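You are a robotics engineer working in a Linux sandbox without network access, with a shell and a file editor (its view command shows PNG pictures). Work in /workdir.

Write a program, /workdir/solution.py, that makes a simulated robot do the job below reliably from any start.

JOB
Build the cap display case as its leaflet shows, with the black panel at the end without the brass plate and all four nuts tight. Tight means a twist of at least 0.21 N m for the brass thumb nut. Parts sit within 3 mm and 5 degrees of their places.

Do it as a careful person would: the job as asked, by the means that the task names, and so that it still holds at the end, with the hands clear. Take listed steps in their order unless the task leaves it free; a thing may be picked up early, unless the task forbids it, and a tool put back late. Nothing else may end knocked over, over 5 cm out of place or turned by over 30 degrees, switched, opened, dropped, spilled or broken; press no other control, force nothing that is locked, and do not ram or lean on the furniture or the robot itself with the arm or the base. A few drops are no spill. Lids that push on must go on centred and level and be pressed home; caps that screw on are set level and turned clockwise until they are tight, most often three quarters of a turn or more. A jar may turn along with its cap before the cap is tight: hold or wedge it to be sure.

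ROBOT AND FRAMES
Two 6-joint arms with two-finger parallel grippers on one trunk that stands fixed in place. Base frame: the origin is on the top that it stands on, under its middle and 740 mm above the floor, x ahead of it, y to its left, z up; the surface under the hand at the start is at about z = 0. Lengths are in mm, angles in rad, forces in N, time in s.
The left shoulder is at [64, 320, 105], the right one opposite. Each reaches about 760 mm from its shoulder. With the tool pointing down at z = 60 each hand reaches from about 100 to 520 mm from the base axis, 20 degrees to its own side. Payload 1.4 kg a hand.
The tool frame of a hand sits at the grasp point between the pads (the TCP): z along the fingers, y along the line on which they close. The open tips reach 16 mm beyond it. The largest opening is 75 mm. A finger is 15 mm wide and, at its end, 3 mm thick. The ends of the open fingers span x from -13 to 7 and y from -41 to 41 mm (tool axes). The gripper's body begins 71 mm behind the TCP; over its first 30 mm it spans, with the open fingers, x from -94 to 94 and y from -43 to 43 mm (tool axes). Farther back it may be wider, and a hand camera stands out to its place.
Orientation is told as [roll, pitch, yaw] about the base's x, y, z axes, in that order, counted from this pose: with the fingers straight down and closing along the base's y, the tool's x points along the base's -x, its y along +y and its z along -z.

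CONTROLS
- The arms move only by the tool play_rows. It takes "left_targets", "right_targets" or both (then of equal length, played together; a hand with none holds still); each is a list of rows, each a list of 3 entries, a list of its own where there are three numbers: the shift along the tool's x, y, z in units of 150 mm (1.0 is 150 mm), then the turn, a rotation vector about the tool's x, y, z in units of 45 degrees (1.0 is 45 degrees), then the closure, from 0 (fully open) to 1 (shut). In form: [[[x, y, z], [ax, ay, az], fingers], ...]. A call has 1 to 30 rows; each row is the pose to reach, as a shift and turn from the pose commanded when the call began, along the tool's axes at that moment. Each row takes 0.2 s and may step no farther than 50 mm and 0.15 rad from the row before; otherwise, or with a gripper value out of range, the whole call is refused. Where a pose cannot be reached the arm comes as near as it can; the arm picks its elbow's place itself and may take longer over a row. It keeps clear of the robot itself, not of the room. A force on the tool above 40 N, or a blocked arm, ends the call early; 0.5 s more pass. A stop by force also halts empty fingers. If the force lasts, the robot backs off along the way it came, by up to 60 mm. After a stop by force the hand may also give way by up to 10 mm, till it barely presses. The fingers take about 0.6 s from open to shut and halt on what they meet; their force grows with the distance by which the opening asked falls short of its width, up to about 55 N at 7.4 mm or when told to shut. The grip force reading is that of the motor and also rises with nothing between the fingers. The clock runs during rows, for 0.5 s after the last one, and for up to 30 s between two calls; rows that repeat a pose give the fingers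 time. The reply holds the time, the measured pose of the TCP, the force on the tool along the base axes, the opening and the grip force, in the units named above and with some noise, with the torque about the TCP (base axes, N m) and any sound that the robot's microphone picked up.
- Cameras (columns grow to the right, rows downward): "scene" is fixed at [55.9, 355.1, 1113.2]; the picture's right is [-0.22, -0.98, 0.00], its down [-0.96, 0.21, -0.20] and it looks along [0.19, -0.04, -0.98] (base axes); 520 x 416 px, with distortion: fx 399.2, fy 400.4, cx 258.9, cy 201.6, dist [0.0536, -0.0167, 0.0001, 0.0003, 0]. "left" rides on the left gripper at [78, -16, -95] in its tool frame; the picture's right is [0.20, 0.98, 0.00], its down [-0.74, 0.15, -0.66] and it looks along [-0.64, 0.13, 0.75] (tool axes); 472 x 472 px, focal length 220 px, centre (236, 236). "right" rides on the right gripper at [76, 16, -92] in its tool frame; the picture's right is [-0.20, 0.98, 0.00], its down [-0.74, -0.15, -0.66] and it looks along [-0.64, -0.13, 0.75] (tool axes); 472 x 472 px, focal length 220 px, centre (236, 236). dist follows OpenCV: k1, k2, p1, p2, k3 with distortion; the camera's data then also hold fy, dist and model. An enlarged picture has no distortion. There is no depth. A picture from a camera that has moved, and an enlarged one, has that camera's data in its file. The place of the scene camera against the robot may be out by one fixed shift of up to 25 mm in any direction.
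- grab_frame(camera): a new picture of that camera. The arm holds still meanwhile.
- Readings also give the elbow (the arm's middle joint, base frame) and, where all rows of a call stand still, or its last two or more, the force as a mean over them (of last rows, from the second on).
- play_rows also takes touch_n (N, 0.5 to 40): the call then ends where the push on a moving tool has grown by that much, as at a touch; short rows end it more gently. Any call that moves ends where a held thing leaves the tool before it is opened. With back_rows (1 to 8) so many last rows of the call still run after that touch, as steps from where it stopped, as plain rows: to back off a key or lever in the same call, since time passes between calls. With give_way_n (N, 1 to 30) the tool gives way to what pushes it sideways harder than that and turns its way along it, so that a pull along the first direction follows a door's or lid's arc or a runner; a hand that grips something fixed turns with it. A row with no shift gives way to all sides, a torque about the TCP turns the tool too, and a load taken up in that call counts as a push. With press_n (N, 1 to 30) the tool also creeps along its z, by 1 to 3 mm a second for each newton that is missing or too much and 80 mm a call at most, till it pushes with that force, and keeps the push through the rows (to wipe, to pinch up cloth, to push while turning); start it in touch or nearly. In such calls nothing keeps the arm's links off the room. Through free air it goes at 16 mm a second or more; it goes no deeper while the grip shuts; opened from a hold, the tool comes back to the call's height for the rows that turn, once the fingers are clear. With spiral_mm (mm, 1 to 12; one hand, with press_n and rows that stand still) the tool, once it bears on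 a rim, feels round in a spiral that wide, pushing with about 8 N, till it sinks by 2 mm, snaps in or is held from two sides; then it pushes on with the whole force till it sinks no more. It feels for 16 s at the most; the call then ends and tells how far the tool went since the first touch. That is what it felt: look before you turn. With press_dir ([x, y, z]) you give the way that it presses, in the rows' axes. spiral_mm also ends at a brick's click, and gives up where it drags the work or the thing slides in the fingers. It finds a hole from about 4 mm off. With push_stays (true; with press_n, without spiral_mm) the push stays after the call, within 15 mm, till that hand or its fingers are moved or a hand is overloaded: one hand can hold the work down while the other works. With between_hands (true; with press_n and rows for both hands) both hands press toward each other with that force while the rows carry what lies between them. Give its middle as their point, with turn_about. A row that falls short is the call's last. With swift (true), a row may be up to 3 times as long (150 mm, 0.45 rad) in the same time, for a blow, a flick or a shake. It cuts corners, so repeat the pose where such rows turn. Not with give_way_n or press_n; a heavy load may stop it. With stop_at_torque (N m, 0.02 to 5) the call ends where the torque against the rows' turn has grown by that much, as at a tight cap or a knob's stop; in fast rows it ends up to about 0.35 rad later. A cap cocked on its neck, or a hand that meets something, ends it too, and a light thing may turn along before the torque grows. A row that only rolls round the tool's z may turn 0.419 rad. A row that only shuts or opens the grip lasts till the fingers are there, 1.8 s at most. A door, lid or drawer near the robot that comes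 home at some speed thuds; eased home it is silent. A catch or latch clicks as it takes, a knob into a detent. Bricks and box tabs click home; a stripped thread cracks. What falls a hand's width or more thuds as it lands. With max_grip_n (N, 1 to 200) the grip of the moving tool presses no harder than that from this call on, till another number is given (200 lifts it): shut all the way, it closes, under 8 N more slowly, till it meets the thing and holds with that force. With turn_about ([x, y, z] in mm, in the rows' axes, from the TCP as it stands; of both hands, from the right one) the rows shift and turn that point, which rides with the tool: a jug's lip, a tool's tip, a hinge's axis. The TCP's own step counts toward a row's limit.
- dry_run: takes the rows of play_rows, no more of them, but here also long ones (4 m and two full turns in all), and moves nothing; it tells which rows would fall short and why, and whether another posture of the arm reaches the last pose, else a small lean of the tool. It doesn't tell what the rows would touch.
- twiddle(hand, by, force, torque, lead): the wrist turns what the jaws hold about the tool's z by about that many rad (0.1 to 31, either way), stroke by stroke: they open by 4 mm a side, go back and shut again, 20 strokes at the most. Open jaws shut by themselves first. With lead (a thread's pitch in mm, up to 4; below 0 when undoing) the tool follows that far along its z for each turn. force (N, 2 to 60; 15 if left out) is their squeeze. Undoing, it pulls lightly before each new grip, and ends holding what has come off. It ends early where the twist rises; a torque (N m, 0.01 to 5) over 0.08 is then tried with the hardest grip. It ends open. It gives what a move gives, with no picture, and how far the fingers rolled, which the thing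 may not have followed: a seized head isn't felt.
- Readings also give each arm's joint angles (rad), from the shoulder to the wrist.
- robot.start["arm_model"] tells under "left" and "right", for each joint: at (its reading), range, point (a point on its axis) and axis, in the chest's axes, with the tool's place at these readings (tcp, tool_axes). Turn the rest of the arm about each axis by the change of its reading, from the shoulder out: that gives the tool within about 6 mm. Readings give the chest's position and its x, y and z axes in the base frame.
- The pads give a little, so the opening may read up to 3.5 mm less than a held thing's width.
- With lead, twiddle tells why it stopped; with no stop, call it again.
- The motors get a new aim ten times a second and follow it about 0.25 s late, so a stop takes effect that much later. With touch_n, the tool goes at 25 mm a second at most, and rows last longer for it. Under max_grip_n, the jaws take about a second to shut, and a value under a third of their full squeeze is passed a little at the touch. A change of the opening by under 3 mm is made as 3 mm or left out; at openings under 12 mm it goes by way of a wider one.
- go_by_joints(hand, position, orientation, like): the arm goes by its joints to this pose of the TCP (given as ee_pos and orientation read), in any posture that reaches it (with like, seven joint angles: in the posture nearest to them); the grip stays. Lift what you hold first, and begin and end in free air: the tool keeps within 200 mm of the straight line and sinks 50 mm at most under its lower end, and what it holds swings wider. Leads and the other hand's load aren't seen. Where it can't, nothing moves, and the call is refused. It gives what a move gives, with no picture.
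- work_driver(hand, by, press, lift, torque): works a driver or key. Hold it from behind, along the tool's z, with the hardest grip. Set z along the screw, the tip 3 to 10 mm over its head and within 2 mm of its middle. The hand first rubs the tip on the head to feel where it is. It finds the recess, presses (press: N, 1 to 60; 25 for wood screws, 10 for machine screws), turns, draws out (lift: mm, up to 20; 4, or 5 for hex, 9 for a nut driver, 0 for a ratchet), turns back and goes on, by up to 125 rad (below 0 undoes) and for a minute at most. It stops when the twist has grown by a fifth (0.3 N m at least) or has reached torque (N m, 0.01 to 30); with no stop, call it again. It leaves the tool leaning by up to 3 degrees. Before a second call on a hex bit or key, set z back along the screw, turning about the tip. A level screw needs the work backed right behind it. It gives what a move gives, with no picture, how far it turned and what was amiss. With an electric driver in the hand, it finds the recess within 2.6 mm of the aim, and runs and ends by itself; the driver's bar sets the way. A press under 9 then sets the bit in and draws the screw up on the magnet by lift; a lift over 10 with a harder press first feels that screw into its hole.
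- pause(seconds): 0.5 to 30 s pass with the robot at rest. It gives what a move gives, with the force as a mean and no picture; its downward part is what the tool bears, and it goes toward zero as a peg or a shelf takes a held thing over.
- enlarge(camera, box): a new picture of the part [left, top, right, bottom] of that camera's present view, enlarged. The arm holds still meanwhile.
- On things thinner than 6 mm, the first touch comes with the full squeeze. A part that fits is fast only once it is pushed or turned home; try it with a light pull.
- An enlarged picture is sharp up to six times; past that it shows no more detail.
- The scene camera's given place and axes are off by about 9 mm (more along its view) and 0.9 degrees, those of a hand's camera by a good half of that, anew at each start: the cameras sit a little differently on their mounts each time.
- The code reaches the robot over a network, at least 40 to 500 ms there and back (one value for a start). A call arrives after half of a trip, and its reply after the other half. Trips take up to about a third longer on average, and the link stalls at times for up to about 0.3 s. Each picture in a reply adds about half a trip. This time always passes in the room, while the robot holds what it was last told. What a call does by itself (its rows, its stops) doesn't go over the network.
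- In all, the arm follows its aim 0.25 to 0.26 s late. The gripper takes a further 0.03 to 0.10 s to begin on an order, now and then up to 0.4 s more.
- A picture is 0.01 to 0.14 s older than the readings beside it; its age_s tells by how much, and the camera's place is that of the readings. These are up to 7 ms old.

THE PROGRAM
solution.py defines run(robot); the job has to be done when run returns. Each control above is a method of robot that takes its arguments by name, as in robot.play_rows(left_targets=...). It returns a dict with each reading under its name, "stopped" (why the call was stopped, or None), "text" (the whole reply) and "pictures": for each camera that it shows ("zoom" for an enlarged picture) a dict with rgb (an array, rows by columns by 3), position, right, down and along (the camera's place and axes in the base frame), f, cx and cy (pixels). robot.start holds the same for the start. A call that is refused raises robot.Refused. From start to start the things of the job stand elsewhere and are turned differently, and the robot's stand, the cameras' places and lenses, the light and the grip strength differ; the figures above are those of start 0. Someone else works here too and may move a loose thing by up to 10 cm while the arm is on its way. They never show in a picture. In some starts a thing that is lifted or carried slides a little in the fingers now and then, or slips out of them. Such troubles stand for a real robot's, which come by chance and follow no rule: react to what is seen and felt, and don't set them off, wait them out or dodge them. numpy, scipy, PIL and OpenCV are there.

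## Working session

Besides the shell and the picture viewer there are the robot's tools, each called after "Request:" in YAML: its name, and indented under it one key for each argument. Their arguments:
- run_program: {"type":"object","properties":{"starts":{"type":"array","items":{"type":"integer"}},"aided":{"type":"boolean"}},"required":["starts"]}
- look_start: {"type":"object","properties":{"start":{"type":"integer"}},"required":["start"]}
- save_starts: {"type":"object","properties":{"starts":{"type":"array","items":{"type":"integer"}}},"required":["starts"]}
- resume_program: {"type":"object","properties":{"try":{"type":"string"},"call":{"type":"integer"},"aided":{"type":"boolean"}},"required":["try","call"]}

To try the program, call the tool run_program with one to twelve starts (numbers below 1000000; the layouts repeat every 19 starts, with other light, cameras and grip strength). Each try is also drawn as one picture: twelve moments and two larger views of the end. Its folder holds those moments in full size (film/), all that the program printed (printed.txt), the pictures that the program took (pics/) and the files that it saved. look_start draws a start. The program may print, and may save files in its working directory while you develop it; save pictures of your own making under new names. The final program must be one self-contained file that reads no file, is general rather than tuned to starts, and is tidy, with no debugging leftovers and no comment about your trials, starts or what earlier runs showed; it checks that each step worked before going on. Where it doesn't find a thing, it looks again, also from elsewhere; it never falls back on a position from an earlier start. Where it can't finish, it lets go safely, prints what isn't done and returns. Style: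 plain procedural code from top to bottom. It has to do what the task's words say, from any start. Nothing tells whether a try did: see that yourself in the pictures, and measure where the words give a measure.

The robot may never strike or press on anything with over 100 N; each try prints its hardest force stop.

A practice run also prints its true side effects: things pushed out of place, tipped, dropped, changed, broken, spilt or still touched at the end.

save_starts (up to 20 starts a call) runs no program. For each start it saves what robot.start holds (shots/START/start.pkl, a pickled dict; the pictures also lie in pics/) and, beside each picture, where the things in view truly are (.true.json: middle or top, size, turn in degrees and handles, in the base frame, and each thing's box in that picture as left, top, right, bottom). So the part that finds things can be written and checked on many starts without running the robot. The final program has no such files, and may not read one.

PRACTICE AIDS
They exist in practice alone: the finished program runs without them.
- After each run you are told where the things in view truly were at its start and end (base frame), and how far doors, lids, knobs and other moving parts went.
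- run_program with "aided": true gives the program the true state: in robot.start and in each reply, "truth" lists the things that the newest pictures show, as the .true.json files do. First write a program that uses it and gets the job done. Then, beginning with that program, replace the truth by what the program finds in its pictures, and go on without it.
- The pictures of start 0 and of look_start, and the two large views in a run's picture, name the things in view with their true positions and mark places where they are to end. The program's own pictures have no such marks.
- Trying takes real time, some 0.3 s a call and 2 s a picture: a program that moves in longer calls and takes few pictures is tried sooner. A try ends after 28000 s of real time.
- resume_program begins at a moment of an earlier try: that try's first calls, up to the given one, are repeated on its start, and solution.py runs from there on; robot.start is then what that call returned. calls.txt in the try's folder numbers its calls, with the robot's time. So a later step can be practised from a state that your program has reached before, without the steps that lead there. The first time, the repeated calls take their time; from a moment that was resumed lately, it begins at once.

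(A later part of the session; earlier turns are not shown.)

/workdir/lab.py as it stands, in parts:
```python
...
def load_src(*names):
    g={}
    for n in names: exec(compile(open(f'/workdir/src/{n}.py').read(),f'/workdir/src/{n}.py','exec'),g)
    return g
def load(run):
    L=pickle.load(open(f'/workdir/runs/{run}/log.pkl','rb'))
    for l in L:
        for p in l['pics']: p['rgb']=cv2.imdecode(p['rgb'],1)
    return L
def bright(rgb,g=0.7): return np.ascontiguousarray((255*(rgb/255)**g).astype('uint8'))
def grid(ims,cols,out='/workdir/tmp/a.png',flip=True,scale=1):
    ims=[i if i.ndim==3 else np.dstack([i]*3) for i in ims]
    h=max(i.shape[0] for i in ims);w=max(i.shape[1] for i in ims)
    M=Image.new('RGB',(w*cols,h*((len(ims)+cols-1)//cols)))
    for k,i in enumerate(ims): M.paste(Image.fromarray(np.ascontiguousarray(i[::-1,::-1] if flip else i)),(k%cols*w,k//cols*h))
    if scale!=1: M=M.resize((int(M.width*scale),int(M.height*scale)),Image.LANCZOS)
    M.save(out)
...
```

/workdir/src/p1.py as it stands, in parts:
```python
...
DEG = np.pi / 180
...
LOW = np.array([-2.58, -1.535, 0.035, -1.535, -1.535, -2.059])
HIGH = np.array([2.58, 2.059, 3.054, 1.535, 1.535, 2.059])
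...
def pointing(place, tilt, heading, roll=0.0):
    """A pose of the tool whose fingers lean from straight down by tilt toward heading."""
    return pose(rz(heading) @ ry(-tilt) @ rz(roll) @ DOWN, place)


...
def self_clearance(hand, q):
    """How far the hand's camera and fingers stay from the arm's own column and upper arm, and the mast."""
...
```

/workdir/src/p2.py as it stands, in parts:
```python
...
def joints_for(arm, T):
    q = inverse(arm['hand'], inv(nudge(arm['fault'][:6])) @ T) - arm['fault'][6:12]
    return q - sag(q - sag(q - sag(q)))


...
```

```bash
cd /workdir; cat src/p3.py
```

```text
# ---------------------------------------------------------------- pictures and edges

def project(picture, points):
    """Array coordinates of points that are given in the camera's frame."""
    depth = np.maximum(points[..., 2:], 1.0)
    return picture['f'] * points[..., :2] / depth + [picture['cx'] - 0.5, picture['cy'] - 0.5]


def hand_shadow(arm, picture):
    """Marks the pixels of the whole picture that the hand itself covers."""
    mask = np.zeros(picture['rgb'].shape[:2], np.uint8)
    for part in hand_parts(arm['hand'], arm['width'])[:2]:
        spots = project(picture, apply(inv(arm['lens'] @ nudge(arm['fault'][12:])), part))
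        cv2.fillConvexPoly(mask, cv2.convexHull(spots.astype(np.int32)), 1)
    mask[340:, 40:-40] = 1
    return cv2.dilate(mask, np.ones((9, 9) if arm['fault'].any() else (27, 27))) > 0


def new_shot(arm, pictures):
    take_reading(arm, camera_pose(pictures[0]) @ inv(arm['lens']))
    return dict(pictures=pictures, q=arm['q'], eye=lens_at(arm, arm['q']), hidden=hand_shadow(arm, pictures[0]))


def shoot(arm, close_ups=()):
    """Takes a picture, and an enlarged one round each set of points in close_ups."""
    robot, hand = arm['robot'], arm['hand']
    whole = robot.grab_frame(camera=hand)['pictures'][hand]
    shot = new_shot(arm, [whole])
    size = whole['rgb'].shape[0]
    for points in close_ups:
        seen = apply(inv(shot['eye']), points)
        spots = np.clip(project(whole, seen), 0, size)
        half = int(np.clip(np.ptp(spots, axis=0).max() / 2 + 12, size / 10, size / 3))
        u, v = np.clip((spots.min(0) + spots.max(0)) / 2, half, size - half).astype(int).tolist()
        if in_sight(shot, seen).any():
            box = [u - half, v - half, u + half, v + half]
            shot['pictures'].append(robot.enlarge(camera=hand, box=box)['pictures']['zoom'])
    return shot


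def in_sight(shot, seen, picture=None):
    """Which points, given in the camera's frame, lie in the picture and are not behind the hand."""
    picture, last = picture or shot['pictures'][0], shot['hidden'].shape[0] - 1
    spots = project(picture, seen)
    u, v = np.moveaxis(np.clip(project(shot['pictures'][0], seen), 0, last).astype(int), -1, 0)
    return (seen[..., 2] > 20) & (spots.min(-1) > 3) & (spots.max(-1) < last - 3) & ~shot['hidden'][v, u]


def chain(points, closed=True):
    points = np.array(points, float)
    return list(zip(points, np.roll(points, -1, 0)))[:None if closed else -1]


def rectangle(half_x, half_y, z, middle=(0, 0)):
    return chain([(middle[0] + x * half_x, middle[1] + y * half_y, z) for x, y in ((1, 1), (-1, 1), (-1, -1), (1, -1))])


def dots(lines, gap):
    """Points along the lines, with the lines' directions."""
    points, ways = [np.zeros((0, 3))], [np.zeros((0, 3))]
    for start, end in lines:
        count = int(np.clip(norm(end - start) / gap, 2, 40))
        points.append(start + np.linspace(0.5, count - 0.5, count)[:, None] / count * (end - start))
        ways.append(np.tile(end - start, (count, 1)))
    return np.vstack(points), np.vstack(ways)


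def shape(lines=(), gap=3.0, turned=(), solids=()):
    """A thing's edges: straight lines; bodies turned about z, as (x, y, outline of radius and height,
    whether its creases show); and boxes (lowest and highest corner) that hide what is behind them."""
    return dict(straight=dots(lines, gap), turned=list(turned), solids=np.array(solids, float).reshape(-1, 2, 3))


def turned_edges(x, y, outline, creases, eye):
    """The rims and the silhouette of a turned body, seen from eye."""
    outline, eye = np.array(outline, float), eye - [x, y, 0]
    far, bearing = norm(eye[:2]), np.arctan2(eye[1], eye[0])
    radius, z = outline[:-1].T
    rise, spread = np.diff(outline[:, 1]), np.diff(outline[:, 0])
    limit = np.clip((radius + spread * (eye[2] - z) / np.maximum(rise, 1e-6)) / far, -1, 1)
    facing = np.arccos(limit)
    lines, points, ways = [], [], []
    for k in np.flatnonzero((abs(limit) < 1) & (rise > 2)):
        for angle in (bearing - facing[k], bearing + facing[k]):
            lines.append([np.array([x + r * np.cos(angle), y + r * np.sin(angle), h]) for r, h in outline[k:k + 2]])
    for k in range(1, len(facing)):
        r, h = outline[k]
        angles = np.linspace(-np.pi, np.pi, int(np.clip(4 * r, 16, 120)), endpoint=False) + 0.01
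        below, above = abs(angles) < facing[k - 1], abs(angles) < facing[k]
        angles = bearing + angles[(below | above) if creases else (below ^ above)]
        points.append(np.c_[x + r * np.cos(angles), y + r * np.sin(angles), np.full(len(angles), h)])
        ways.append(np.c_[-np.sin(angles), np.cos(angles), 0 * angles])
    sides = dots(lines, 3.0)
    return np.vstack(points + [sides[0]]), np.vstack(ways + [sides[1]])


def visible_edges(model, eye):
    parts = [model['straight']] + [turned_edges(*body, eye) for body in model['turned']]
    points, ways = (np.vstack(part) for part in zip(*parts))
    rays = (eye - points)[:, None, None]
    cuts = (model['solids'] + [[0.3], [-0.3]] - points[:, None, None]) / np.where(abs(rays) < 1e-9, 1e-9, rays)
    enter, leave = cuts.min(2).max(2), cuts.max(2).min(2)
    free = ~((enter < leave) & (leave > 0) & (enter < 1)).any(1)
    return points[free], ways[free]


def find_edges(picture, seen, ways, reach):
    """Looks across each expected edge, reach pixels far.  Gives the planes through the camera in which
    the edges were found, scaled to pixels, and how clearly each was found (0 to 1)."""
    spots = project(picture, seen)
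    along = ways[:, :2] - seen[:, :2] / seen[:, 2:] * ways[:, 2:]
    along /= norm(along)[:, None] + 1e-9
    across = np.c_[-along[:, 1], along[:, 0]]
    steps = np.arange(-np.ceil(reach.max()) - 2, np.ceil(reach.max()) + 2.1, 0.5)
    image, profile = picture['rgb'].astype(np.float32), 0
    for k in (-1.5, -0.5, 0.5, 1.5):
        grid = (spots[:, None] + steps[:, None] * across[:, None] + k * along[:, None]).astype(np.float32)
        profile = profile + cv2.remap(image, grid, None, cv2.INTER_LINEAR, borderMode=cv2.BORDER_REPLICATE)
    profile /= profile.mean((1, 2), keepdims=True) / 2 + 2 * image.mean() + 20
    slope = ndimage.gaussian_filter1d(profile, 1.4, axis=1, order=1, mode='nearest')
    contrast = norm(slope @ np.array([[2 / 3, 6, 0], [2 / 3, -6, 4], [2 / 3, 0, -4]], np.float32))
    inner = contrast[:, 1:-1]
    peaks = (inner >= contrast[:, :-2]) & (inner > contrast[:, 2:]) & (abs(steps[1:-1]) < reach[:, None] + 0.5)
    score = peaks * np.minimum(inner, 0.15) * np.exp(-0.7 * (steps[1:-1] / reach[:, None]) ** 2)
    best, each = score.argmax(1) + 1, np.arange(len(seen))
    before, top, after = (contrast[each, best + k] for k in (-1, 0, 1))
    offset = steps[best] + np.clip(0.25 * (before - after) / np.minimum(before - 2 * top + after, -1e-9), -0.25, 0.25)
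    found = seen[:, :2] / seen[:, 2:] * picture['f'] + offset[:, None] * across
    planes = np.c_[across * picture['f'], -(across * found).sum(1)]
    return planes, np.clip((top - 0.02) / 0.04, 0, 1) * (score.max(1) > 0)


def match_edges(shots, model, T, reach):
    """For each edge point of the model at T: the point, its plane in the world, mm per pixel, clearness."""
    rows = [np.zeros((0, 9))]
    for shot in shots:
        to_camera = inv(shot['eye']) @ T
        points, ways = visible_edges(model, inv(to_camera)[:3, 3])
        seen = apply(to_camera, points)
        for picture in shot['pictures']:
            grain = np.maximum(seen[:, 2], 1) / picture['f']
            use = in_sight(shot, seen, picture) & (reach / grain < 45)
            if use.any():
                planes, clear = find_edges(picture, seen[use], ways[use] @ to_camera[:3, :3].T,
                                           np.maximum(reach / grain[use], 2.0))
                normals = planes @ shot['eye'][:3, :3].T / picture['f']
                rows.append(np.c_[points[use], normals, normals @ shot['eye'][:3, 3], grain[use], clear])
    return np.vstack(rows)


def fit(shots, model, guess, doubt, reaches, start=None):
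    """Fits a thing's pose to its edges.  doubt is how far the guess may be out (turns and shifts in the
    thing's frame).  Gives the pose, the share of edge points that agree and the information matrix."""
    T, prior = guess if start is None else start, np.diag(1 / np.square(doubt))
    for reach in reaches:
        rows = match_edges(shots, model, T, reach)
        points, normals, (level, grain, clear) = rows[:, :3], rows[:, 3:6], rows[:, 6:].T
        noise = np.hypot(0.45 * grain, 0.2 if len(shots) == 1 else 0.45)
        for width in (reach / 2, reach / 4, reach / 6, reach / 6):
            miss = (apply(T, points) * normals).sum(1) - level
            local = normals @ T[:3, :3]
            slopes = np.c_[np.cross(points, local), local]
            scale = np.maximum(noise, width)
            weight = 0.15 * clear / (scale ** 2 + miss ** 2)
            information = slopes.T @ (slopes * weight[:, None])
            pull = slopes.T @ (weight * miss) + prior @ six_of(inv(guess) @ T)
            T = T @ nudge(-np.linalg.solve(information + prior, pull))
    agree = (clear * (abs(miss) < 1.6 * noise)).sum() / (len(miss) + 10)
    return T, agree, information


def top_view(shots, tint, places):
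    """A colour measure at a grid of places, averaged over the shots, and where it is known."""
    total, weights = 0, 1e-12
    for shot in shots:
        picture, seen = shot['pictures'][0], apply(inv(shot['eye']), places)
        image = np.log(cv2.GaussianBlur(picture['rgb'].astype(np.float32), (0, 0), 0.7) + 4) @ np.float32(tint)
        weight = in_sight(shot, seen) * np.maximum(shot['eye'][2, 3] - places[..., 2], 0) / norm(seen) ** 2
        total = total + weight * cv2.remap(image, project(picture, seen).astype(np.float32), None, cv2.INTER_LINEAR)
        weights = weights + weight
    return total / weights, weights > 1e-9


def likely_places(shots, kind, area, count, yaw=0.0):
    """The level poses in the area (x from, x to, y from, y to) where the kind's pattern shows best."""
    step, half = kind['step'], int(kind['size'] / kind['step'])
    xs, ys = (np.arange(low - half * step, high + half * step + step, step) for low, high in (area[:2], area[2:]))
    view, known = top_view(shots, kind['tint'], np.dstack(np.broadcast_arrays(xs[:, None], ys, kind['height'])))
    if not known.any():
        return []
    view = np.float32(np.clip(view - np.median(view[known]), *kind['span']) * known)
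    u, v = np.mgrid[-half:half + 1, -half:half + 1] * step
    scores = []
    for turn in yaw + kind['turns']:
        kernels = kind['pattern'](u * np.cos(turn) + v * np.sin(turn), v * np.cos(turn) - u * np.sin(turn))
        scores.append(np.min([cv2.matchTemplate(view, np.float32(k), cv2.TM_CCORR) for k in kernels], 0))
    best, turns, found = np.max(scores, 0), np.argmax(scores, 0), []
    i, j = np.indices(best.shape)
    while len(found) < count and best.max() > kind['least']:
        a, b = np.unravel_index(best.argmax(), best.shape)
        found.append(flat(xs[a + half], ys[b + half], yaw + kind['turns'][turns[a, b]], kind['rests']))
        DEV.setdefault('sc', []).append(float(best.max()))
        best[np.hypot(i - a, j - b) * step < kind['apart']] = -9
    return found
```

```bash
cd /workdir; cat src/p4.py; cat src/p5.py; cat src/s1.py; cat lab.py
```

```text
# ---------------------------------------------------------------- the kit

PLINTH_TOP, ROD_TOP, POCKET_DEPTH, PEG = 24.0, 158.0, 8.0, (26.0, 0.0)
POST_HEIGHT, PANEL_HEIGHT, LID_THICK, NUT_HEIGHT = 128.0, 119.0, 3.2, 14.0
RODS = [(146.0, -98.0), (146.0, 98.0), (-146.0, -98.0), (-146.0, 98.0)]


def plinth_shape():
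    lines = rectangle(164, 116, PLINTH_TOP) + rectangle(164, 116, 2.5)
    for rod in RODS:
        lines += rectangle(11.5, 11.5, PLINTH_TOP, rod)
    rods = [(*rod, [(2.6, 30), (2.6, 144), (2.9, 146), (2.9, 155)], False) for rod in RODS]
    return shape(lines, 4.0, rods, [[(-164, -116, -5), (164, 116, PLINTH_TOP)]])


def post_shape():
    """The frame of a post, as of a panel, is at the middle of its top."""
    side = np.array([(11, -11, 0), (11, -2.3, 0), (6, -2.3, 0), (6, 2.3, 0), (11, 2.3, 0)])
    top = np.vstack([side @ rz(k * np.pi / 2).T for k in range(4)])
    outer, drop = top[abs(top).max(1) > 10], np.array([0, 0, POST_HEIGHT])
    lines = chain(top) + [(p, p - drop) for p in outer]
    lines += [(a - drop, b - drop) for a, b in chain(outer) if norm(a - b) > 6]
    return shape(lines, 2.0, [(0, 0, [(4.5, 0), (3.5, 0), (0, 0)], True)], [[(-11, -11, -POST_HEIGHT), (11, 11, 0)]])


def panel_shape(length):
    lines = rectangle(length / 2, 1.55, 0) + rectangle(length / 2, 1.55, -PANEL_HEIGHT)
    lines += [(p, p - [0, 0, PANEL_HEIGHT]) for p in corners((-length / 2, length / 2), (-1.55, 1.55), (0,))]
    return shape(lines, 3.0, solids=[[(-length / 2, -1.55, -PANEL_HEIGHT), (length / 2, 1.55, 0)]])


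def block_shape():
    dome = [(0, 0), (66.2, 0)] + [(66.2 * np.cos(a), 8 + 56.4 * np.sin(a)) for a in np.linspace(0, 1.35, 14)]
    return shape(turned=[(0, 0, dome, False), (0, 0, [(10.1, 66), (10.1, 81.6), (0, 81.6)], True)])


def lid_shape():
    lines = rectangle(161.8, 114, LID_THICK) + rectangle(161.8, 114, 0.2) + rectangle(152.3, 104.5, LID_THICK)
    knob = (0, 0, [(0, 19), (13.3, 19), (13.3, 27.5), (0, 27.5)], False)
    return shape(lines, 4.0, [knob], [[(-161.8, -114, -3), (161.8, 114, LID_THICK)]])


def nut_shape():
    return shape(turned=[(0, 0, [(0, 0.3), (13.6, 0.3), (13.6, NUT_HEIGHT), (3, NUT_HEIGHT), (0, NUT_HEIGHT)], True)])


def even(zone):
    return zone / max(zone.sum(), 1)


def ring(x, y, inner, outer):
    return even((np.hypot(x, y) >= inner) & (np.hypot(x, y) < outer))


def band(x, y, half_x, half_y, inner, outer):
    beyond = np.maximum(abs(x) - half_x, abs(y) - half_y)
    return even((beyond >= inner) & (beyond < outer))


def plinth_pattern(x, y):
    return [band(x, y, 164, 116, -25, 0) - band(x, y, 164, 116, 0, 25)]


def lid_pattern(x, y):
    return [band(x, y, 162, 114, -9, 0) - (band(x, y, 162, 114, 2, 10) + band(x, y, 162, 114, -20, -11)) / 2]


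def nut_pattern(x, y):
    return [ring(x, y, 0, 13) - ring(x, y, 17, 26)]


def block_pattern(x, y):
    return [ring(x, y, 0, 60) - 0.4 * ring(x, y, 70, 95)]


def post_pattern(x, y):
    top = even((np.maximum(abs(x), abs(y)) < 10.5) & (np.minimum(abs(x), abs(y)) > 3.3))
    return [top - 0.6 * ring(x, y, 0, 3.2) - 0.4 * band(x, y, 0, 0, 12, 17)]


def panel_pattern(length):
    def pattern(x, y):
        line, beside = abs(y) < 1.6, (abs(y) > 3.5) & (abs(y) < 8)

        def stripe(start, end):
            part = (x > start) & (x < end)
            return even(line & part) - even(beside & part)
        end = length / 2
        return [stripe(0, end) / 2 + stripe(end - 25, end) / 2 - stripe(end, end + 20) * 0.7,
                stripe(-end, 0) / 2 + stripe(-end, 25 - end) / 2 - stripe(-end - 20, -end) * 0.7]
    return pattern


def panel_kind(name, length, tint):
    return dict(name=name, shape=panel_shape(length), pattern=panel_pattern(length), tint=tint, span=(-1, 1.5), height=127.0,
                rests=127.0, size=length / 2 + 22, step=1.5, turns=np.arange(-16, 16.1, 1) * DEG, least=0.05, apart=25, length=length)


PLINTH = dict(name='plinth', shape=plinth_shape(), pattern=plinth_pattern, tint=(1, -1.55, 0.55), span=(-0.15, 0.2),
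              height=15.0, rests=0.0, size=230, step=4, turns=np.arange(-36, 37, 2) * DEG, least=0.03, apart=50)
LID = dict(name='lid', shape=lid_shape(), pattern=lid_pattern, tint=(-0.6, -0.4, 0), span=(-0.3, 1),
           height=3.0, rests=0.0, size=215, step=3, turns=np.arange(-40, 41, 1.5) * DEG, least=0.1, apart=30)
NUT = dict(name='nut', shape=nut_shape(), pattern=nut_pattern, tint=(0, 1, -1), span=(-0.1, 0.8),
           height=9.0, rests=0.0, size=28, step=2, turns=np.zeros(1), least=0.15, apart=24)
BLOCK = dict(name='block', shape=block_shape(), pattern=block_pattern, tint=(1, -0.2, -0.8), span=(-0.3, 0.8),
             height=28.0, rests=0.0, size=98, step=4, turns=np.zeros(1), least=0.02, apart=40)
POST = dict(name='post', shape=post_shape(), pattern=post_pattern, tint=(0, 0, 1), span=(-1.5, 1),
            height=140.0, rests=140.0, size=25, step=1.25, turns=np.arange(-45, 45, 7.5) * DEG, least=0.15, apart=25)
SHORT = panel_kind('short panel', 182.0, (-2, 2, 0.7))
BLACK = panel_kind('black panel', 182.0, (-2, 0, 0.7))
LONG = panel_kind('long panel', 278.0, (-2, 2, 0.7))


# ---------------------------------------------------------------- calibrating

def plinth_outline(shot, guess):
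    """A picture that shows nothing but the plinth's red-brown, and the edges that bound it."""
    picture, eye = shot['pictures'][0], inv(guess)[:3, 3]
    redness = np.log(cv2.GaussianBlur(picture['rgb'].astype(np.float32), (0, 0), 1.6) + 4) @ np.float32(PLINTH['tint'])
    level = np.percentile(redness[~shot['hidden']], 93)
    grey = 20 + 2500 * np.clip(redness - level + 0.11, 0, 0.04)
    lines = [(a, b) if np.cross(b - a, eye - a)[2] > 0 else (a * [1, 1, 0.1], b * [1, 1, 0.1])
             for a, b in rectangle(164, 116, PLINTH_TOP)]
    return [dict(picture, rgb=np.dstack([grey] * 3))], shape(lines, 5.0)


def sighting(shot, guess, reach):
    """The plinth's pose in the camera's frame from one shot: its inverse, the matrix that weighs a miss
    against it, and the share of edge points that agree."""
    pictures, model = plinth_outline(shot, guess) if reach > 8 else (shot['pictures'], PLINTH['shape'])
    view = dict(shot, eye=np.eye(4), pictures=pictures)
    T, agree, information = fit([view], model, guess, [0.1] * 3 + [30] * 3, (reach, reach * 0.6))
    lever = np.block([[np.eye(3), np.zeros((3, 3))], [np.cross(np.eye(3), inv(T)[:3, 3]), np.eye(3)]])
    wobble = lever @ np.diag([1e-6] * 3 + [0.16] * 3) @ lever.T * (reach / 2) ** 2
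    return inv(T), np.linalg.inv(np.linalg.cholesky(np.linalg.inv(information + 1e-6 * np.eye(6)) + wobble)), agree


def calibrate(arm, shots, case, first):
    """Finds the errors of the arm's stand, joints and camera mount from pictures of the plinth.
    The first arm fixes the frame and gives the plinth's pose in it; the second is tied to that pose.
    Gives None where the pictures don't agree with each other."""
    values = np.r_[arm['fault'], 0, 0, 0]
    doubt = np.r_[0.02, 0.02, 1e-5 if first else 0.1, [1e-3 if first else 40] * 2, 8, 1e-5, [0.04] * 5,
                  [0.01] * 3, 5, 5, 9, [100, 100, 0.2] if first else [1e-3, 1e-3, 1e-5]]

    def plinth_seen(x, shot):
        return inv(lens_at(arm, shot['q'], x[:18])) @ case @ flat(*x[18:])

    def misses(x):
        return np.concatenate([root @ six_of(back @ plinth_seen(x, shot)) for shot, (back, root, _) in zip(shots, sightings)])

    for reach in (45, 30, 20, 14, 9, 7, 5, 3.5, 2, 2):
        sightings = [sighting(shot, plinth_seen(values, shot), reach) for shot in shots]
        miss = misses(values)
        slopes = np.array([misses(values + 1e-3 * change) - miss for change in np.diag(doubt)]).T / 1e-3
        weight, step = np.ones(len(miss)), None
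        for _ in range(8):
            step = -np.linalg.solve(slopes.T * weight @ slopes + np.eye(21), slopes.T @ (weight * miss) + values / doubt)
            weight = 1 / (1 + ((miss + slopes @ step) / 2) ** 2)
        values = values + step * doubt
    DEV['cal'] = (np.median([s[2] for s in sightings]), np.median(abs(misses(values))))
    if np.median([agree for _, _, agree in sightings]) < 0.66 or np.median(abs(misses(values))) > 0.8:
        return None
    arm['fault'] = values[:18]
    return case @ flat(*values[18:])


def lookouts(arm):
    rng, hand, out = np.random.default_rng(1), arm['hand'], []
    points = hand_points(arm)
    while len(out) < 2500:
        r, z, tilt, off, roll, a = rng.uniform([130, 190, 10 * DEG, -1.0, -1.7, -1.3], [420, 340, 50 * DEG, 1.0, 1.7, 1.9])
        a *= SIDE[hand]
        T = pointing(shoulder(hand) * [1, 1, 0] + [r * np.cos(a), r * np.sin(a), z], tilt, a + off, roll)
        P = apply(T, points)
        if P[:, 2].min() > ABOVE_ALL + 12 and P[:, 0].max() < 470 and norm(P[:, :2]).min() > 110 and leeway(arm, T) > 0.08:
            out.append(joints_for(arm, T))
    return np.array(out)
def choose(arm, Q, C, P, n, need=.8):
    c = np.einsum('nij,pj->npi', C[:, :3, :3], P) + C[:, None, :3, 3]
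    uv = 219.5 * c[..., :2] / np.maximum(c[..., 2:], 1)
    seen = ((abs(uv[..., 0]) < 220) & (uv[..., 1] > -220) & (uv[..., 1] < -15)).mean(1)
    ok = np.flatnonzero(seen >= min(need, np.sort(seen)[-6 * n]))
    d = norm(c[ok].mean(1)); ok = ok[np.argsort(d)[:max(8 * n, len(ok) // 2)]]
    S = [ok[0]]
    while len(S) < n:
        S.append(ok[norm((Q[ok, None] - Q[S]) * [1.5, 2, 2, 2, 1, .6]).min(1).argmax()])
    o, q = [], arm['aim']
    while S:
        i = min(S, key=lambda i: norm(Q[i] - q)); S.remove(i); q = Q[i]; o.append(q)
    return o
def run(robot):
    robot = Proxy(robot); L = []
    tr = {}
    for t in robot.start['truth']: tr.setdefault(t['name'], []).append(t)
    def shot(arm, tag, quads=False):
        r = robot.grab_frame(camera=arm['hand']); pics = [r['pictures'][arm['hand']]]
        if quads:
            for b in ([0, 0, 236, 236], [236, 0, 472, 236]):
                pics.append(robot.enlarge(camera=arm['hand'], box=b)['pictures']['zoom'])
        take_reading(arm, camera_pose(pics[0]) @ inv(arm['lens']))
        for p in pics: p['rgb'] = cv2.imencode('.png', p['rgb'])[1]
        L.append(dict(tag=tag, hand=arm['hand'], pics=pics, q=arm['q'], motor=arm['motor'], aim=arm['aim'], way=arm['way'], width=arm['width'], truth=r['truth'], lens=arm['lens']))
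    pl = tr['case plinth'][0]['centre'] if 'case plinth' in tr else [325, 215, 0]
    for hand in ('left', 'right'):
        arm = new_arm(robot, hand); s = SIDE[hand]
        play(arm, [arm['q'] - np.array([0, .5 * k, 0, 0, 0, 0]) for k in eased(8)])
        restart_command(arm)
        Q = lookouts(arm); C = np.array([inv(lens_at(arm, q)) for q in Q])
        for a in ((80, 55, 30, 5, -20, -45) if s > 0 else (-40, -15, 10, 35, 60)):
            for r, z, t in ((170, 290, 42), (270, 250, 26)):
                T = pointing(shoulder(hand) * [1, 1, 0] + [r * np.cos(a * DEG), r * np.sin(a * DEG), z], t * DEG, a * DEG)
                travel(arm, joints_for(arm, T), rest=2); shot(arm, 'fan')
        for q in choose(arm, Q, C, corners((-150, 0, 150), (-100, 0, 100), (24,)) + [pl[0], pl[1], 0], 18):
            travel(arm, q, rest=2); shot(arm, 'cal', True)
        if s > 0:
            for name, z in (('slotted post', 140), ('back panel', 127), ('cap block', 60)):
                if name in tr:
                    c = np.mean([t['centre'] for t in tr[name]], 0); c[2] = z
                    for q in choose(arm, Q, C, corners((-40, 40), (-40, 40), (0,)) + c, 3):
                        travel(arm, q, rest=2); shot(arm, name, True)
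        else:
            for c in ([320, pl[1] - 270, 0], [250, -250, 0], [480, -250, 0]):
                for q in choose(arm, Q, C, corners((-100, 100), (-80, 80), (0,)) + c, 3):
                    travel(arm, q, rest=2); shot(arm, 'table', True)
        travel(arm, joints_for(arm, pointing([60 + 100, s * 530, 260], .5, s * 1.16)), rest=2)
        for w in (50, 25, 0):
            set_grip(arm, w); log(w, arm['width']); shot(arm, 'mask')
    pickle.dump(L, open('log.pkl', 'wb'))
    print(DEV['calls'], time.time() - DEV['t0'], time.process_time(), DEV['last'].get('t'))
import sys,pickle,glob,time
sys.path.insert(0,'/workdir')
import numpy as np,cv2
from PIL import Image
np.set_printoptions(precision=2,suppress=True,linewidth=200)
def load_src(*names):
    g={}
    for n in names: exec(compile(open(f'/workdir/src/{n}.py').read(),f'/workdir/src/{n}.py','exec'),g)
    return g
def load(run):
    L=pickle.load(open(f'/workdir/runs/{run}/log.pkl','rb'))
    for l in L:
        for p in l['pics']: p['rgb']=cv2.imdecode(p['rgb'],1)
    return L
def bright(rgb,g=0.7): return np.ascontiguousarray((255*(rgb/255)**g).astype('uint8'))
def grid(ims,cols,out='/workdir/tmp/a.png',flip=True,scale=1):
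    ims=[i if i.ndim==3 else np.dstack([i]*3) for i in ims]
    h=max(i.shape[0] for i in ims);w=max(i.shape[1] for i in ims)
    M=Image.new('RGB',(w*cols,h*((len(ims)+cols-1)//cols)))
    for k,i in enumerate(ims): M.paste(Image.fromarray(np.ascontiguousarray(i[::-1,::-1] if flip else i)),(k%cols*w,k//cols*h))
    if scale!=1: M=M.resize((int(M.width*scale),int(M.height*scale)),Image.LANCZOS)
    M.save(out)
RUNS=['010_start0','010_start8']+['011_start%d'%i for i in(1,3,4,9,11,17)]
def arms_shots(G,L,faults=None):
    arms={}
    for l in L:
        h=l['hand']
        arm=arms.setdefault(h,dict(hand=h,lens=l['lens'],fault=np.zeros(18) if faults is None else faults[h],load=np.zeros((0,3))))
        arm['width']=l['width'];arm['q']=l['q'].copy();arm['q'][0]=l['motor']-.0023*l['way'][0]
        l['shot']=G['new_shot'](arm,l['pics'])
    return arms
def truths(L):
    t={}
    for l in L:
        for x in l['truth']:
            if all(np.hypot(*np.subtract(x['centre'],y['centre'])[:2])>3 for y in t.get(x['name'],[])): t.setdefault(x['name'],[]).append(x)
    return t
def overlay(G,shot,k,items,g=.7):
    p=shot['pictures'][k];im=bright(p['rgb'],g)
    for model,T in items:
        C=G['inv'](shot['eye'])@T;P,_=G['visible_edges'](model,G['inv'](C)[:3,3]);c=G['apply'](C,P)
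        for u,v in np.round(G['project'](p,c[G['in_sight'](shot,c,p)])).astype(int): im[v,u]=(0,255,0)
    return im
def truth_map(G,t,case):
    p=t['case plinth'][0];M=case@G['inv'](G['flat'](p['centre'][0],p['centre'][1],np.radians(p['yaw']+90)))
    return lambda x,z=0.:M@G['flat'](x['centre'][0],x['centre'][1],np.radians(x['yaw']),z)
```

```bash
cd /workdir; cat tmp/cal.py; echo ------; cat tmp/reach.py; echo -----; cat tmp/det.py; echo ----; cat mont.py; ls shots | head -30; python3 -c "
import json
for t in json.load(open('shots/0/pics/000_scene.true.json')) if 0 else []: print(t)
"; ls shots/0 shots/0/pics
```

```text
import sys;sys.path.insert(0,'.')
from lab import *
G=load_src('p1','p2','dev','p3','p4','p5');globals().update(G)
for run in RUNS[int(sys.argv[1])::2]:
    L=load(run);arms=arms_shots(G,L);t=truths(L)['case plinth'][0]
    case=flat(t['centre'][0]+8,t['centre'][1]-8,0);print(run)
    for h in arms:
        t0=time.time()
        case=calibrate(arms[h],[l['shot'] for l in L if l['hand']==h and l['tag']=='cal'],case,h=='left')
        c=DEV['cal'];f=arms[h]['fault'];E=np.array(c[4])
        print(h[0],c[0],'%.2f %.2f'%c[1:3],'%.1fs'%(time.time()-t0),f[:3]/DEG,f[3:6],f[7:12]/DEG,f[12:15]/DEG,f[15:],'|',np.median(abs(E),0)*1.48*np.r_[[57.3]*3,1,1,1])
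    pickle.dump(({h:a['fault'] for h,a in arms.items()},case),open(f'runs/{run}/cal.pkl','wb'))
------
import sys;sys.path.insert(0,'.')
from lab import *
G=load_src('p1','p2');globals().update(G)
arm=dict(hand='left',fault=np.zeros(18))
def mt(x,y,z,hs,need=.05):
    for t in range(0,70):
        if max(leeway(arm,pointing([60+x,300+y,z],t*DEG,h*DEG)) for h in hs)>need: return t
for a,b in((187,230),(180,222),(195,238),(195,222),(180,238)):
    print(a,b,'posts',[mt(a+x,-b+y,275,(0,-90)) for x,y in((146,-98),(146,98),(-146,-98),(-146,98))],'far end',mt(a+146,-b+8,262,(-90,)),'near end',mt(a-146,-b+8,262,(-90,)),'long',mt(a+36,-b-98,262,(0,)),mt(a+36,-b+98,262,(0,)))
print('nut strokes: heading range off radial by tilt')
for r in(138,330,358,467):
    print(r,[(t,max([h for h in range(0,120,3) if all(leeway(arm,pointing([60+r,300,z],t*DEG,s*h*DEG))>.05 for s in(-1,1) for z in(166,182))],default=None)) for t in(10,15,20,25,30,35)])
-----
import sys;sys.path.insert(0,'.')
from lab import *
G=load_src('p1','p2','dev','p3','p4','p5');globals().update(G)
keep={}
for run in RUNS[:8]:
    F,case=pickle.load(open(f'runs/{run}/cal.pkl','rb'))
    L=load(run);arms=arms_shots(G,L,F);t=truths(L);tm=truth_map(G,t,case);print(run)
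    sh=lambda h,*tags:[l['shot'] for l in L if l['hand']==h and l['tag'] in tags]
    for K,name,h,tag,area,n in((POST,'slotted post','left','slotted post',(20,450,430,760),6),(BLOCK,'cap block','left','cap block',(280,680,430,760),2),
        (SHORT,'short panel','left','back panel',(200,480,280,640),2),(BLACK,'back panel','left','back panel',(200,480,280,640),2),(LONG,'long panel','left','back panel',(200,480,280,640),3),
        (LID,'case lid','right','table',(220,440,-200,140),2),(NUT,'brass thumb nut','right','table',(100,640,-420,100),7)):
        if len(sys.argv)>1 and K['name'] not in sys.argv[1:]: continue
        DEV['sc']=[];t0=time.time();R=likely_places(sh(h,'fan',tag),K,area,n);o=[]
        for s,T in zip(DEV['sc'],R):
            d=np.r_[[.04 if 'panel' in name else .01]*2,.1,8,8,1.]
            T2,a,_=fit(sh(h,tag),K['shape'],T,d,(12,8,5,3,2) if K is BLOCK else (4,3,2,1.5));e=min(norm(tm(x)[:2,3]-T2[:2,3]) for x in t[name])
            o.append('%.2f/%.2f(%.0f,z%.1f)'%(s,a,e,T2[2,3]-K['rests']))
            if e<10: keep.setdefault(K['name'],[]).append((run,h,tag,T2))
        print('  %-6s'%(K['name'][:6]),' '.join(o))
if len(sys.argv)==1: pickle.dump(keep,open('tmp/keep.pkl','wb'))
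----
import sys
from PIL import Image
def mont(files,out,cols=2,scale=1.0):
    ims=[Image.open(f).convert('RGB') for f in files]
    ims=[i.resize((int(i.width*scale),int(i.height*scale)),Image.LANCZOS) for i in ims]
    w=max(i.width for i in ims);h=max(i.height for i in ims)
    rows=(len(ims)+cols-1)//cols
    M=Image.new('RGB',(w*cols,h*rows))
    for k,i in enumerate(ims): M.paste(i,((k%cols)*w,(k//cols)*h))
    M.save(out)
if __name__=='__main__':
    mont(sys.argv[4:],sys.argv[1],int(sys.argv[2]),float(sys.argv[3]))
0
1
10
11
12
14
16
17
18
2
3
4
5
6
7
8
9
shots/0:
pics
start.pkl

shots/0/pics:
000_left.json
000_left.png
000_left.true.json
000_right.json
000_right.png
000_right.true.json
000_scene.json
000_scene.png
000_scene.true.json
```

View /workdir/start0/pics/000_scene.png

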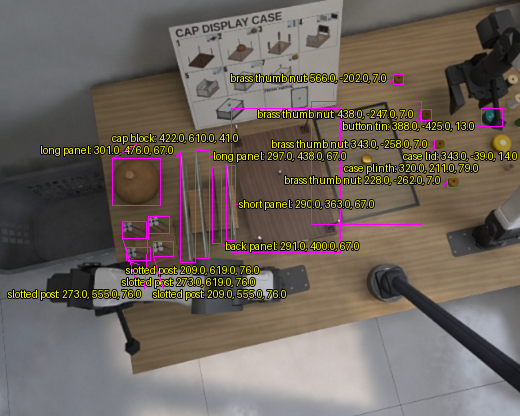

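```bash
cd /workdir; python3 -c "
import json,glob
d=json.load(open('shots/0/pics/000_scene.true.json'))
print(type(d)); 
L=d if isinstance(d,list) else d.get('things',d)
for t in L[:30]: print(t)
" | cut -c1-330
python3 - <<'E'
import json,glob,os
for s in sorted(map(int,os.listdir('/workdir/shots'))):
    T={}
    for c in('scene','left','right'):
        d=json.load(open(f'/workdir/shots/{s}/pics/000_{c}.true.json'))
        L=d if isinstance(d,list) else d.get('things',d)
        for t in L:
            k=(round(t['centre'][0]),round(t['centre'][1]),round(t.get('yaw',0)))
            T.setdefault(t['name'],set()).add(k)
    f=lambda n:' '.join('%d,%d,%d'%k for k in sorted(T.get(n,[])))
    g=lambda n:' '.join('%d,%d'%k[:2] for k in sorted(T.get(n,[])))
    print(s,'PL',f('case plinth'),'|LID',f('case lid'),'|BLK',g('cap block'),'|S',f('short panel'),'|L',g('long panel'),'|P',f('slotted post'),'|N',g('brass thumb nut'))
E
```

```text
<class 'dict'>
{'name': 'case plinth', 'centre': [320.0, 211.0, 79.0], 'size': [232.0, 329.0, 158.0], 'yaw': -90.0, 'tilt': 0, 'foot_top_z': [0.0, 158.0], 'box': [231, 108, 340, 252]}
{'name': 'slotted post', 'centre': [209.0, 619.0, 76.0], 'size': [22.0, 22.0, 128.0], 'yaw': -90.0, 'tilt': 0, 'foot_top_z': [12.0, 140.0], 'box': [126, 247, 150, 260]}
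{'name': 'slotted post', 'centre': [273.0, 619.0, 76.0], 'size': [22.0, 22.0, 128.0], 'yaw': -90.0, 'tilt': 0, 'foot_top_z': [12.0, 140.0], 'box': [122, 221, 146, 238]}
{'name': 'slotted post', 'centre': [209.0, 555.0, 76.0], 'size': [22.0, 22.0, 128.0], 'yaw': -90.0, 'tilt': 0, 'foot_top_z': [12.0, 140.0], 'box': [153, 241, 173, 256]}
{'name': 'slotted post', 'centre': [273.0, 555.0, 76.0], 'size': [22.0, 22.0, 128.0], 'yaw': -90.0, 'tilt': 0, 'foot_top_z': [12.0, 140.0], 'box': [148, 216, 169, 233]}
{'name': 'short panel', 'centre': [290.0, 363.0, 67.0], 'size': [182.0, 3.0, 119.0], 'yaw': -5.0, 'tilt': 3, 'foot_top_z': [8.0, 127.0], 'box': [226, 165, 235, 240]}
{'name': 'back panel', 'centre': [291.0, 400.0, 67.0], 'size': [182.0, 3.0, 119.0], 'yaw': -6.0, 'tilt': 4, 'foot_top_z': [8.0, 127.0], 'box': [212, 167, 221, 243]}
{'name': 'long panel', 'centre': [297.0, 438.0, 67.0], 'size': [278.0, 3.0, 119.0], 'yaw': -5.0, 'tilt': 3, 'foot_top_z': [8.0, 127.0], 'box': [195, 150, 209, 258]}
{'name': 'long panel', 'centre': [301.0, 476.0, 67.0], 'size': [278.0, 3.0, 119.0], 'yaw': -5.0, 'tilt': 3, 'foot_top_z': [8.0, 127.0], 'box': [180, 151, 195, 262]}
{'name': 'cap block', 'centre': [422.0, 610.0, 41.0], 'size': [132.0, 132.0, 82.0], 'yaw': -149.0, 'tilt': 0, 'foot_top_z': [0.0, 82.0], 'box': [112, 158, 160, 205]}
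{'name': 'case lid', 'centre': [343.0, -39.0, 14.0], 'size': [228.0, 324.0, 28.0], 'yaw': -89.0, 'tilt': 0, 'foot_top_z': [0.0, 28.0], 'box': [311, 101, 421, 224]}
{'name': 'brass thumb nut', 'centre': [228.0, -262.0, 7.0], 'size': [28.0, 28.0, 14.0], 'yaw': 114.0, 'tilt': 0, 'foot_top_z': [0.0, 14.0], 'box': [447, 177, 459, 187]}
{'name': 'brass thumb nut', 'centre': [343.0, -258.0, 7.0], 'size': [28.0, 28.0, 14.0], 'yaw': 48.0, 'tilt': 0, 'foot_top_z': [0.0, 14.0], 'box': [434, 139, 445, 149]}
{'name': 'brass thumb nut', 'centre': [566.0, -202.0, 7.0], 'size': [28.0, 28.0, 14.0], 'yaw': -19.0, 'tilt': 0, 'foot_top_z': [0.0, 14.0], 'box': [393, 74, 403, 84]}
{'name': 'brass thumb nut', 'centre': [438.0, -247.0, 7.0], 'size': [28.0, 28.0, 14.0], 'yaw': -150.0, 'tilt': 0, 'foot_top_z': [0.0, 14.0], 'box': [420, 109, 431, 120]}
{'name': 'button tin', 'centre': [388.0, -425.0, 13.0], 'size': [46.0, 46.0, 25.0], 'yaw': -90.0, 'tilt': 0, 'foot_top_z': [0.0, 25.0], 'box': [481, 108, 502, 126]}
0 PL 320,211,-90 |LID 343,-39,-89 |BLK 422,610 |S 290,363,-5 |L 297,438 301,476 |P 209,555,-90 209,619,-90 273,555,-90 273,619,-90 |N 228,-262 343,-258 438,-247 566,-202
1 PL 328,215,-89 |LID 340,-69,-87 |BLK 436,589 |S 339,369,-5 |L 344,444 348,481 |P 198,576,-111 221,636,-111 258,553,-111 281,613,-111 |N 125,-197 178,-245 446,-306 497,-305
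2 PL 336,219,-92 |LID 280,-79,84 |BLK 491,610 |S 424,385,-2 |L 425,455 426,493 |P 102,525,-61 133,469,-61 158,555,-61 189,499,-61 |N 201,-282 321,-269 384,-329 491,-252
3 PL 332,221,-88 |LID 336,-40,-89 |BLK 369,616 |S 350,376,3 |L 344,490 346,452 |P 128,569,-104 143,631,-104 190,553,-104 205,615,-104 |N 247,-203 266,-344 315,-238 564,-258
4 PL 313,264,-92 |LID 316,-4,-95 |BLK 584,654 |S 404,432,-3 |L 409,508 411,545 |P 176,698,-88 178,634,-88 240,701,-88 242,637,-88 |N 261,-182 354,-166 413,-275 506,-193
5 PL 306,211,-93 |LID 352,-44,-90 |BLK 596,588 |S 347,379,3 |L 341,486 343,448 |P 195,567,-102 208,630,-102 257,554,-102 270,617,-102 |N 302,-245 319,-300 451,-296 502,-217
6 PL 344,209,-90 |LID 333,-84,-100 |BLK 582,513 |S 299,372,-10 |L 312,447 319,484 |P 192,589,-118 222,646,-118 249,560,-118 279,616,-118 |N 262,-259 359,-260 370,-329 437,-272
7 PL 333,198,-91 |LID 355,-55,-90 |BLK 551,614 |S 285,362,9 |L 268,474 274,437 |P 217,629,-71 237,569,-71 277,650,-71 298,590,-71 |N 127,-173 243,-233 341,-272 501,-227
8 PL 348,262,-89 |LID 321,-7,-88 |BLK 381,663 |S 267,423,-1 |L 269,499 270,537 |P 149,622,-90 149,686,-90 213,622,-90 213,686,-90 |N 247,-200 354,-211 445,-204 462,-277
9 PL 332,215,-89 |LID 341,-66,-90 |BLK 526,604 |S 315,374,0 |L 315,450 315,488 |P 289,576,-102 302,639,-102 351,563,-102 364,626,-102 |N 244,-225 320,-326 383,-239 519,-227
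10 PL 340,208,-89 |LID 342,-45,-88 |BLK 602,535 |S 356,379,0 |L 355,449 355,487 |P 173,556,-97 181,619,-97 237,548,-97 244,611,-97 |N 129,-101 251,-211 360,-229 508,-211
11 PL 339,157,-92 |LID 303,-107,-93 |BLK 402,558 |S 307,316,1 |L 305,424 306,386 |P 185,511,-91 186,575,-91 249,511,-91 250,575,-91 |N 248,-322 268,-267 351,-283 513,-262
12 PL 344,214,-91 |LID 307,-54,-85 |BLK 535,551 |S 263,373,0 |L 263,449 264,487 |P 146,609,-85 152,545,-85 210,615,-85 216,551,-85 |N 218,-300 278,-297 388,-235 511,-137
14 PL 324,225,-91 |LID 338,-42,-95 |BLK 439,587 |S 357,379,0 |L 355,449 355,487 |P 249,562,-104 264,624,-104 311,547,-104 327,609,-104 |N 284,-330 330,-252 397,-229 528,-324
16 PL 323,199,-91 |LID 355,-55,-90 |BLK 451,587 |S 263,358,7 |L 249,471 253,440 |P 235,539,-93 239,603,-93 299,536,-93 302,600,-93 |N 345,-209 416,-284 428,-348 570,-93
17 PL 323,311,-92 |LID 355,45,-90 |BLK 507,716 |S 379,479,3 |L 373,593 375,555 |P 95,590,-84 102,527,-84 159,597,-84 166,534,-84 |N 122,-93 297,-219 322,-164 380,-187
18 PL 326,264,-88 |LID 308,-4,-91 |BLK 601,604 |S 343,418,-1 |L 344,494 344,532 |P 132,633,-109 156,693,-112 192,610,-112 215,669,-112 |N 275,-202 360,-249 374,-305 386,-181
```

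```bash
cd /workdir; cat > tmp/reach2.py <<'E'
import sys;sys.path.insert(0,'.')
from lab import *
G=load_src('p1','p2');globals().update(G)
arm=dict(hand='left',fault=np.zeros(18))
a,b=195,238
for name,(x,y) in (('NL',(-146,98)),('NR',(-146,-98)),('FL',(146,98)),('FR',(146,-98))):
  for h in (0,-90):
    print(name,h,'r',round(np.hypot(a+x,y-b)))
    for z in (275,200,128):
        o=[]
        for t in range(0,61,10):
            q=joints_for(arm,pointing([60+a+x,300-b+y,z],t*DEG,h*DEG))
            if np.isnan(q[0]): o.append('   --      ');continue
            m=np.r_[q-LOW,HIGH-q];k=m.argmin()
            o.append('%s%d%5.2f/%3.0f'%('LH'[k//6],k%6+1,m[k],self_clearance('left',q)))
        print('  z',z,' '.join(o))
E
OMP_NUM_THREADS=1 python3 tmp/reach2.py
```

```text
NL 0 r 148
  z 275 H4-0.44/117 H4-0.41/116 H4-0.41/116 H4-0.45/116 H4-0.55/116 H4-0.69/116 H4-0.84/116
  z 200 H4-0.15/111 H4-0.12/115 H4-0.12/116 H4-0.17/116 H4-0.27/116 H4-0.40/116 H4-0.55/116
  z 128 H4 0.12/ 91 H4 0.14/ 91 H4 0.13/ 93 H4 0.09/ 96 H4-0.00/100 H4-0.13/105 H6-0.32/109
NL -90 r 148
  z 275 H4-0.42/ 59 H4-0.31/ 74 H4-0.19/ 87 H4-0.07/ 99 H4 0.03/106 H4 0.08/107 H4-0.00/ 98
  z 200 H4-0.12/ 74 H4-0.02/ 78 H4 0.08/ 80 H4 0.17/ 79 H4 0.25/ 75 H4 0.28/ 65 H4 0.19/ 50
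  z 128 H4 0.16/ 61 H4 0.24/ 56 H4 0.33/ 49 H4 0.40/ 40 H4 0.45/ 26 H4 0.46/  9 H4 0.36/ 16
NR 0 r 340
  z 275    --          --          --          --       H4-0.63/ 26 H4-0.64/ 26 H4-0.71/ 26
  z 200 H4-0.15/ 28 H4-0.13/ 27 H4-0.12/ 27 H4-0.12/ 27 H4-0.15/ 27 H4-0.21/ 27 H4-0.32/ 27
  z 128 H4 0.16/ 28 H4 0.19/ 28 H4 0.19/ 27 H4 0.18/ 28 H4 0.15/ 28 H4 0.09/ 28 H4-0.03/ 28
NR -90 r 340
  z 275    --          --       H4-0.14/ 62 H4 0.15/ 64 H4 0.40/ 66 H4 0.65/ 67 H4 0.90/ 69
  z 200 H4-0.24/ 60 H4 0.02/ 61 H4 0.25/ 63 H4 0.48/ 65 H4 0.71/ 66 H4 0.94/ 68 H3 0.86/ 69
  z 128 H4 0.11/ 61 H4 0.33/ 62 H4 0.55/ 63 H4 0.77/ 65 H3 0.96/ 67 H3 0.77/ 68 H3 0.59/ 70
FL 0 r 369
  z 275    --          --       H4-0.35/100 H4 0.07/165 H4 0.34/209 H4 0.61/236 H4 0.87/250
  z 200 H4-0.41/ 92 H4-0.06/140 H4 0.20/182 H4 0.43/211 H4 0.66/227 H4 0.90/234 H3 0.99/234
  z 128 H4 0.05/154 H4 0.28/188 H4 0.50/210 H4 0.72/222 H4 0.95/225 H3 0.91/223 H3 0.73/224
FL -90 r 369
  z 275    --          --          --          --       H4-0.36/170 H4-0.25/197 H4-0.19/217
  z 200 H4-0.26/170 H4-0.15/189 H4-0.06/209 H4 0.02/229 H4 0.08/244 H4 0.13/255 H4 0.16/262
  z 128 H4 0.10/215 H4 0.19/234 H4 0.26/249 H4 0.33/261 H4 0.38/270 H4 0.43/276 H4 0.45/280
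FR 0 r 479
  z 275    --          --          --          --          --       H4 0.14/224 H4 0.56/241
  z 200    --          --          --          --       H4 0.31/241 H4 0.60/239 H5 0.72/242
  z 128    --          --       H4 0.11/216 H4 0.40/247 H4 0.65/241 H5 0.86/240 H5 0.72/242
FR -90 r 479
  z 275    --          --          --          --          --       H4 0.11/188 H4 0.54/261
  z 200    --          --          --          --       H4 0.30/227 H4 0.58/275 L5 0.71/307
  z 128    --          --       H4 0.10/187 H4 0.39/242 H4 0.63/282 L5 0.85/309 L5 0.71/327
```

```bash
cd /workdir; cat > tmp/v.py <<'E'
import sys;sys.path.insert(0,'.')
from lab import *
ims=[]
for run in ('011_start1','011_start4'):
    L=load(run)
    ims+=[bright(l['pics'][0]['rgb']) for l in L if l['tag']=='back panel']
grid(ims,3)
E
OMP_NUM_THREADS=1 python3 tmp/v.py
```

```text
(no output)
```

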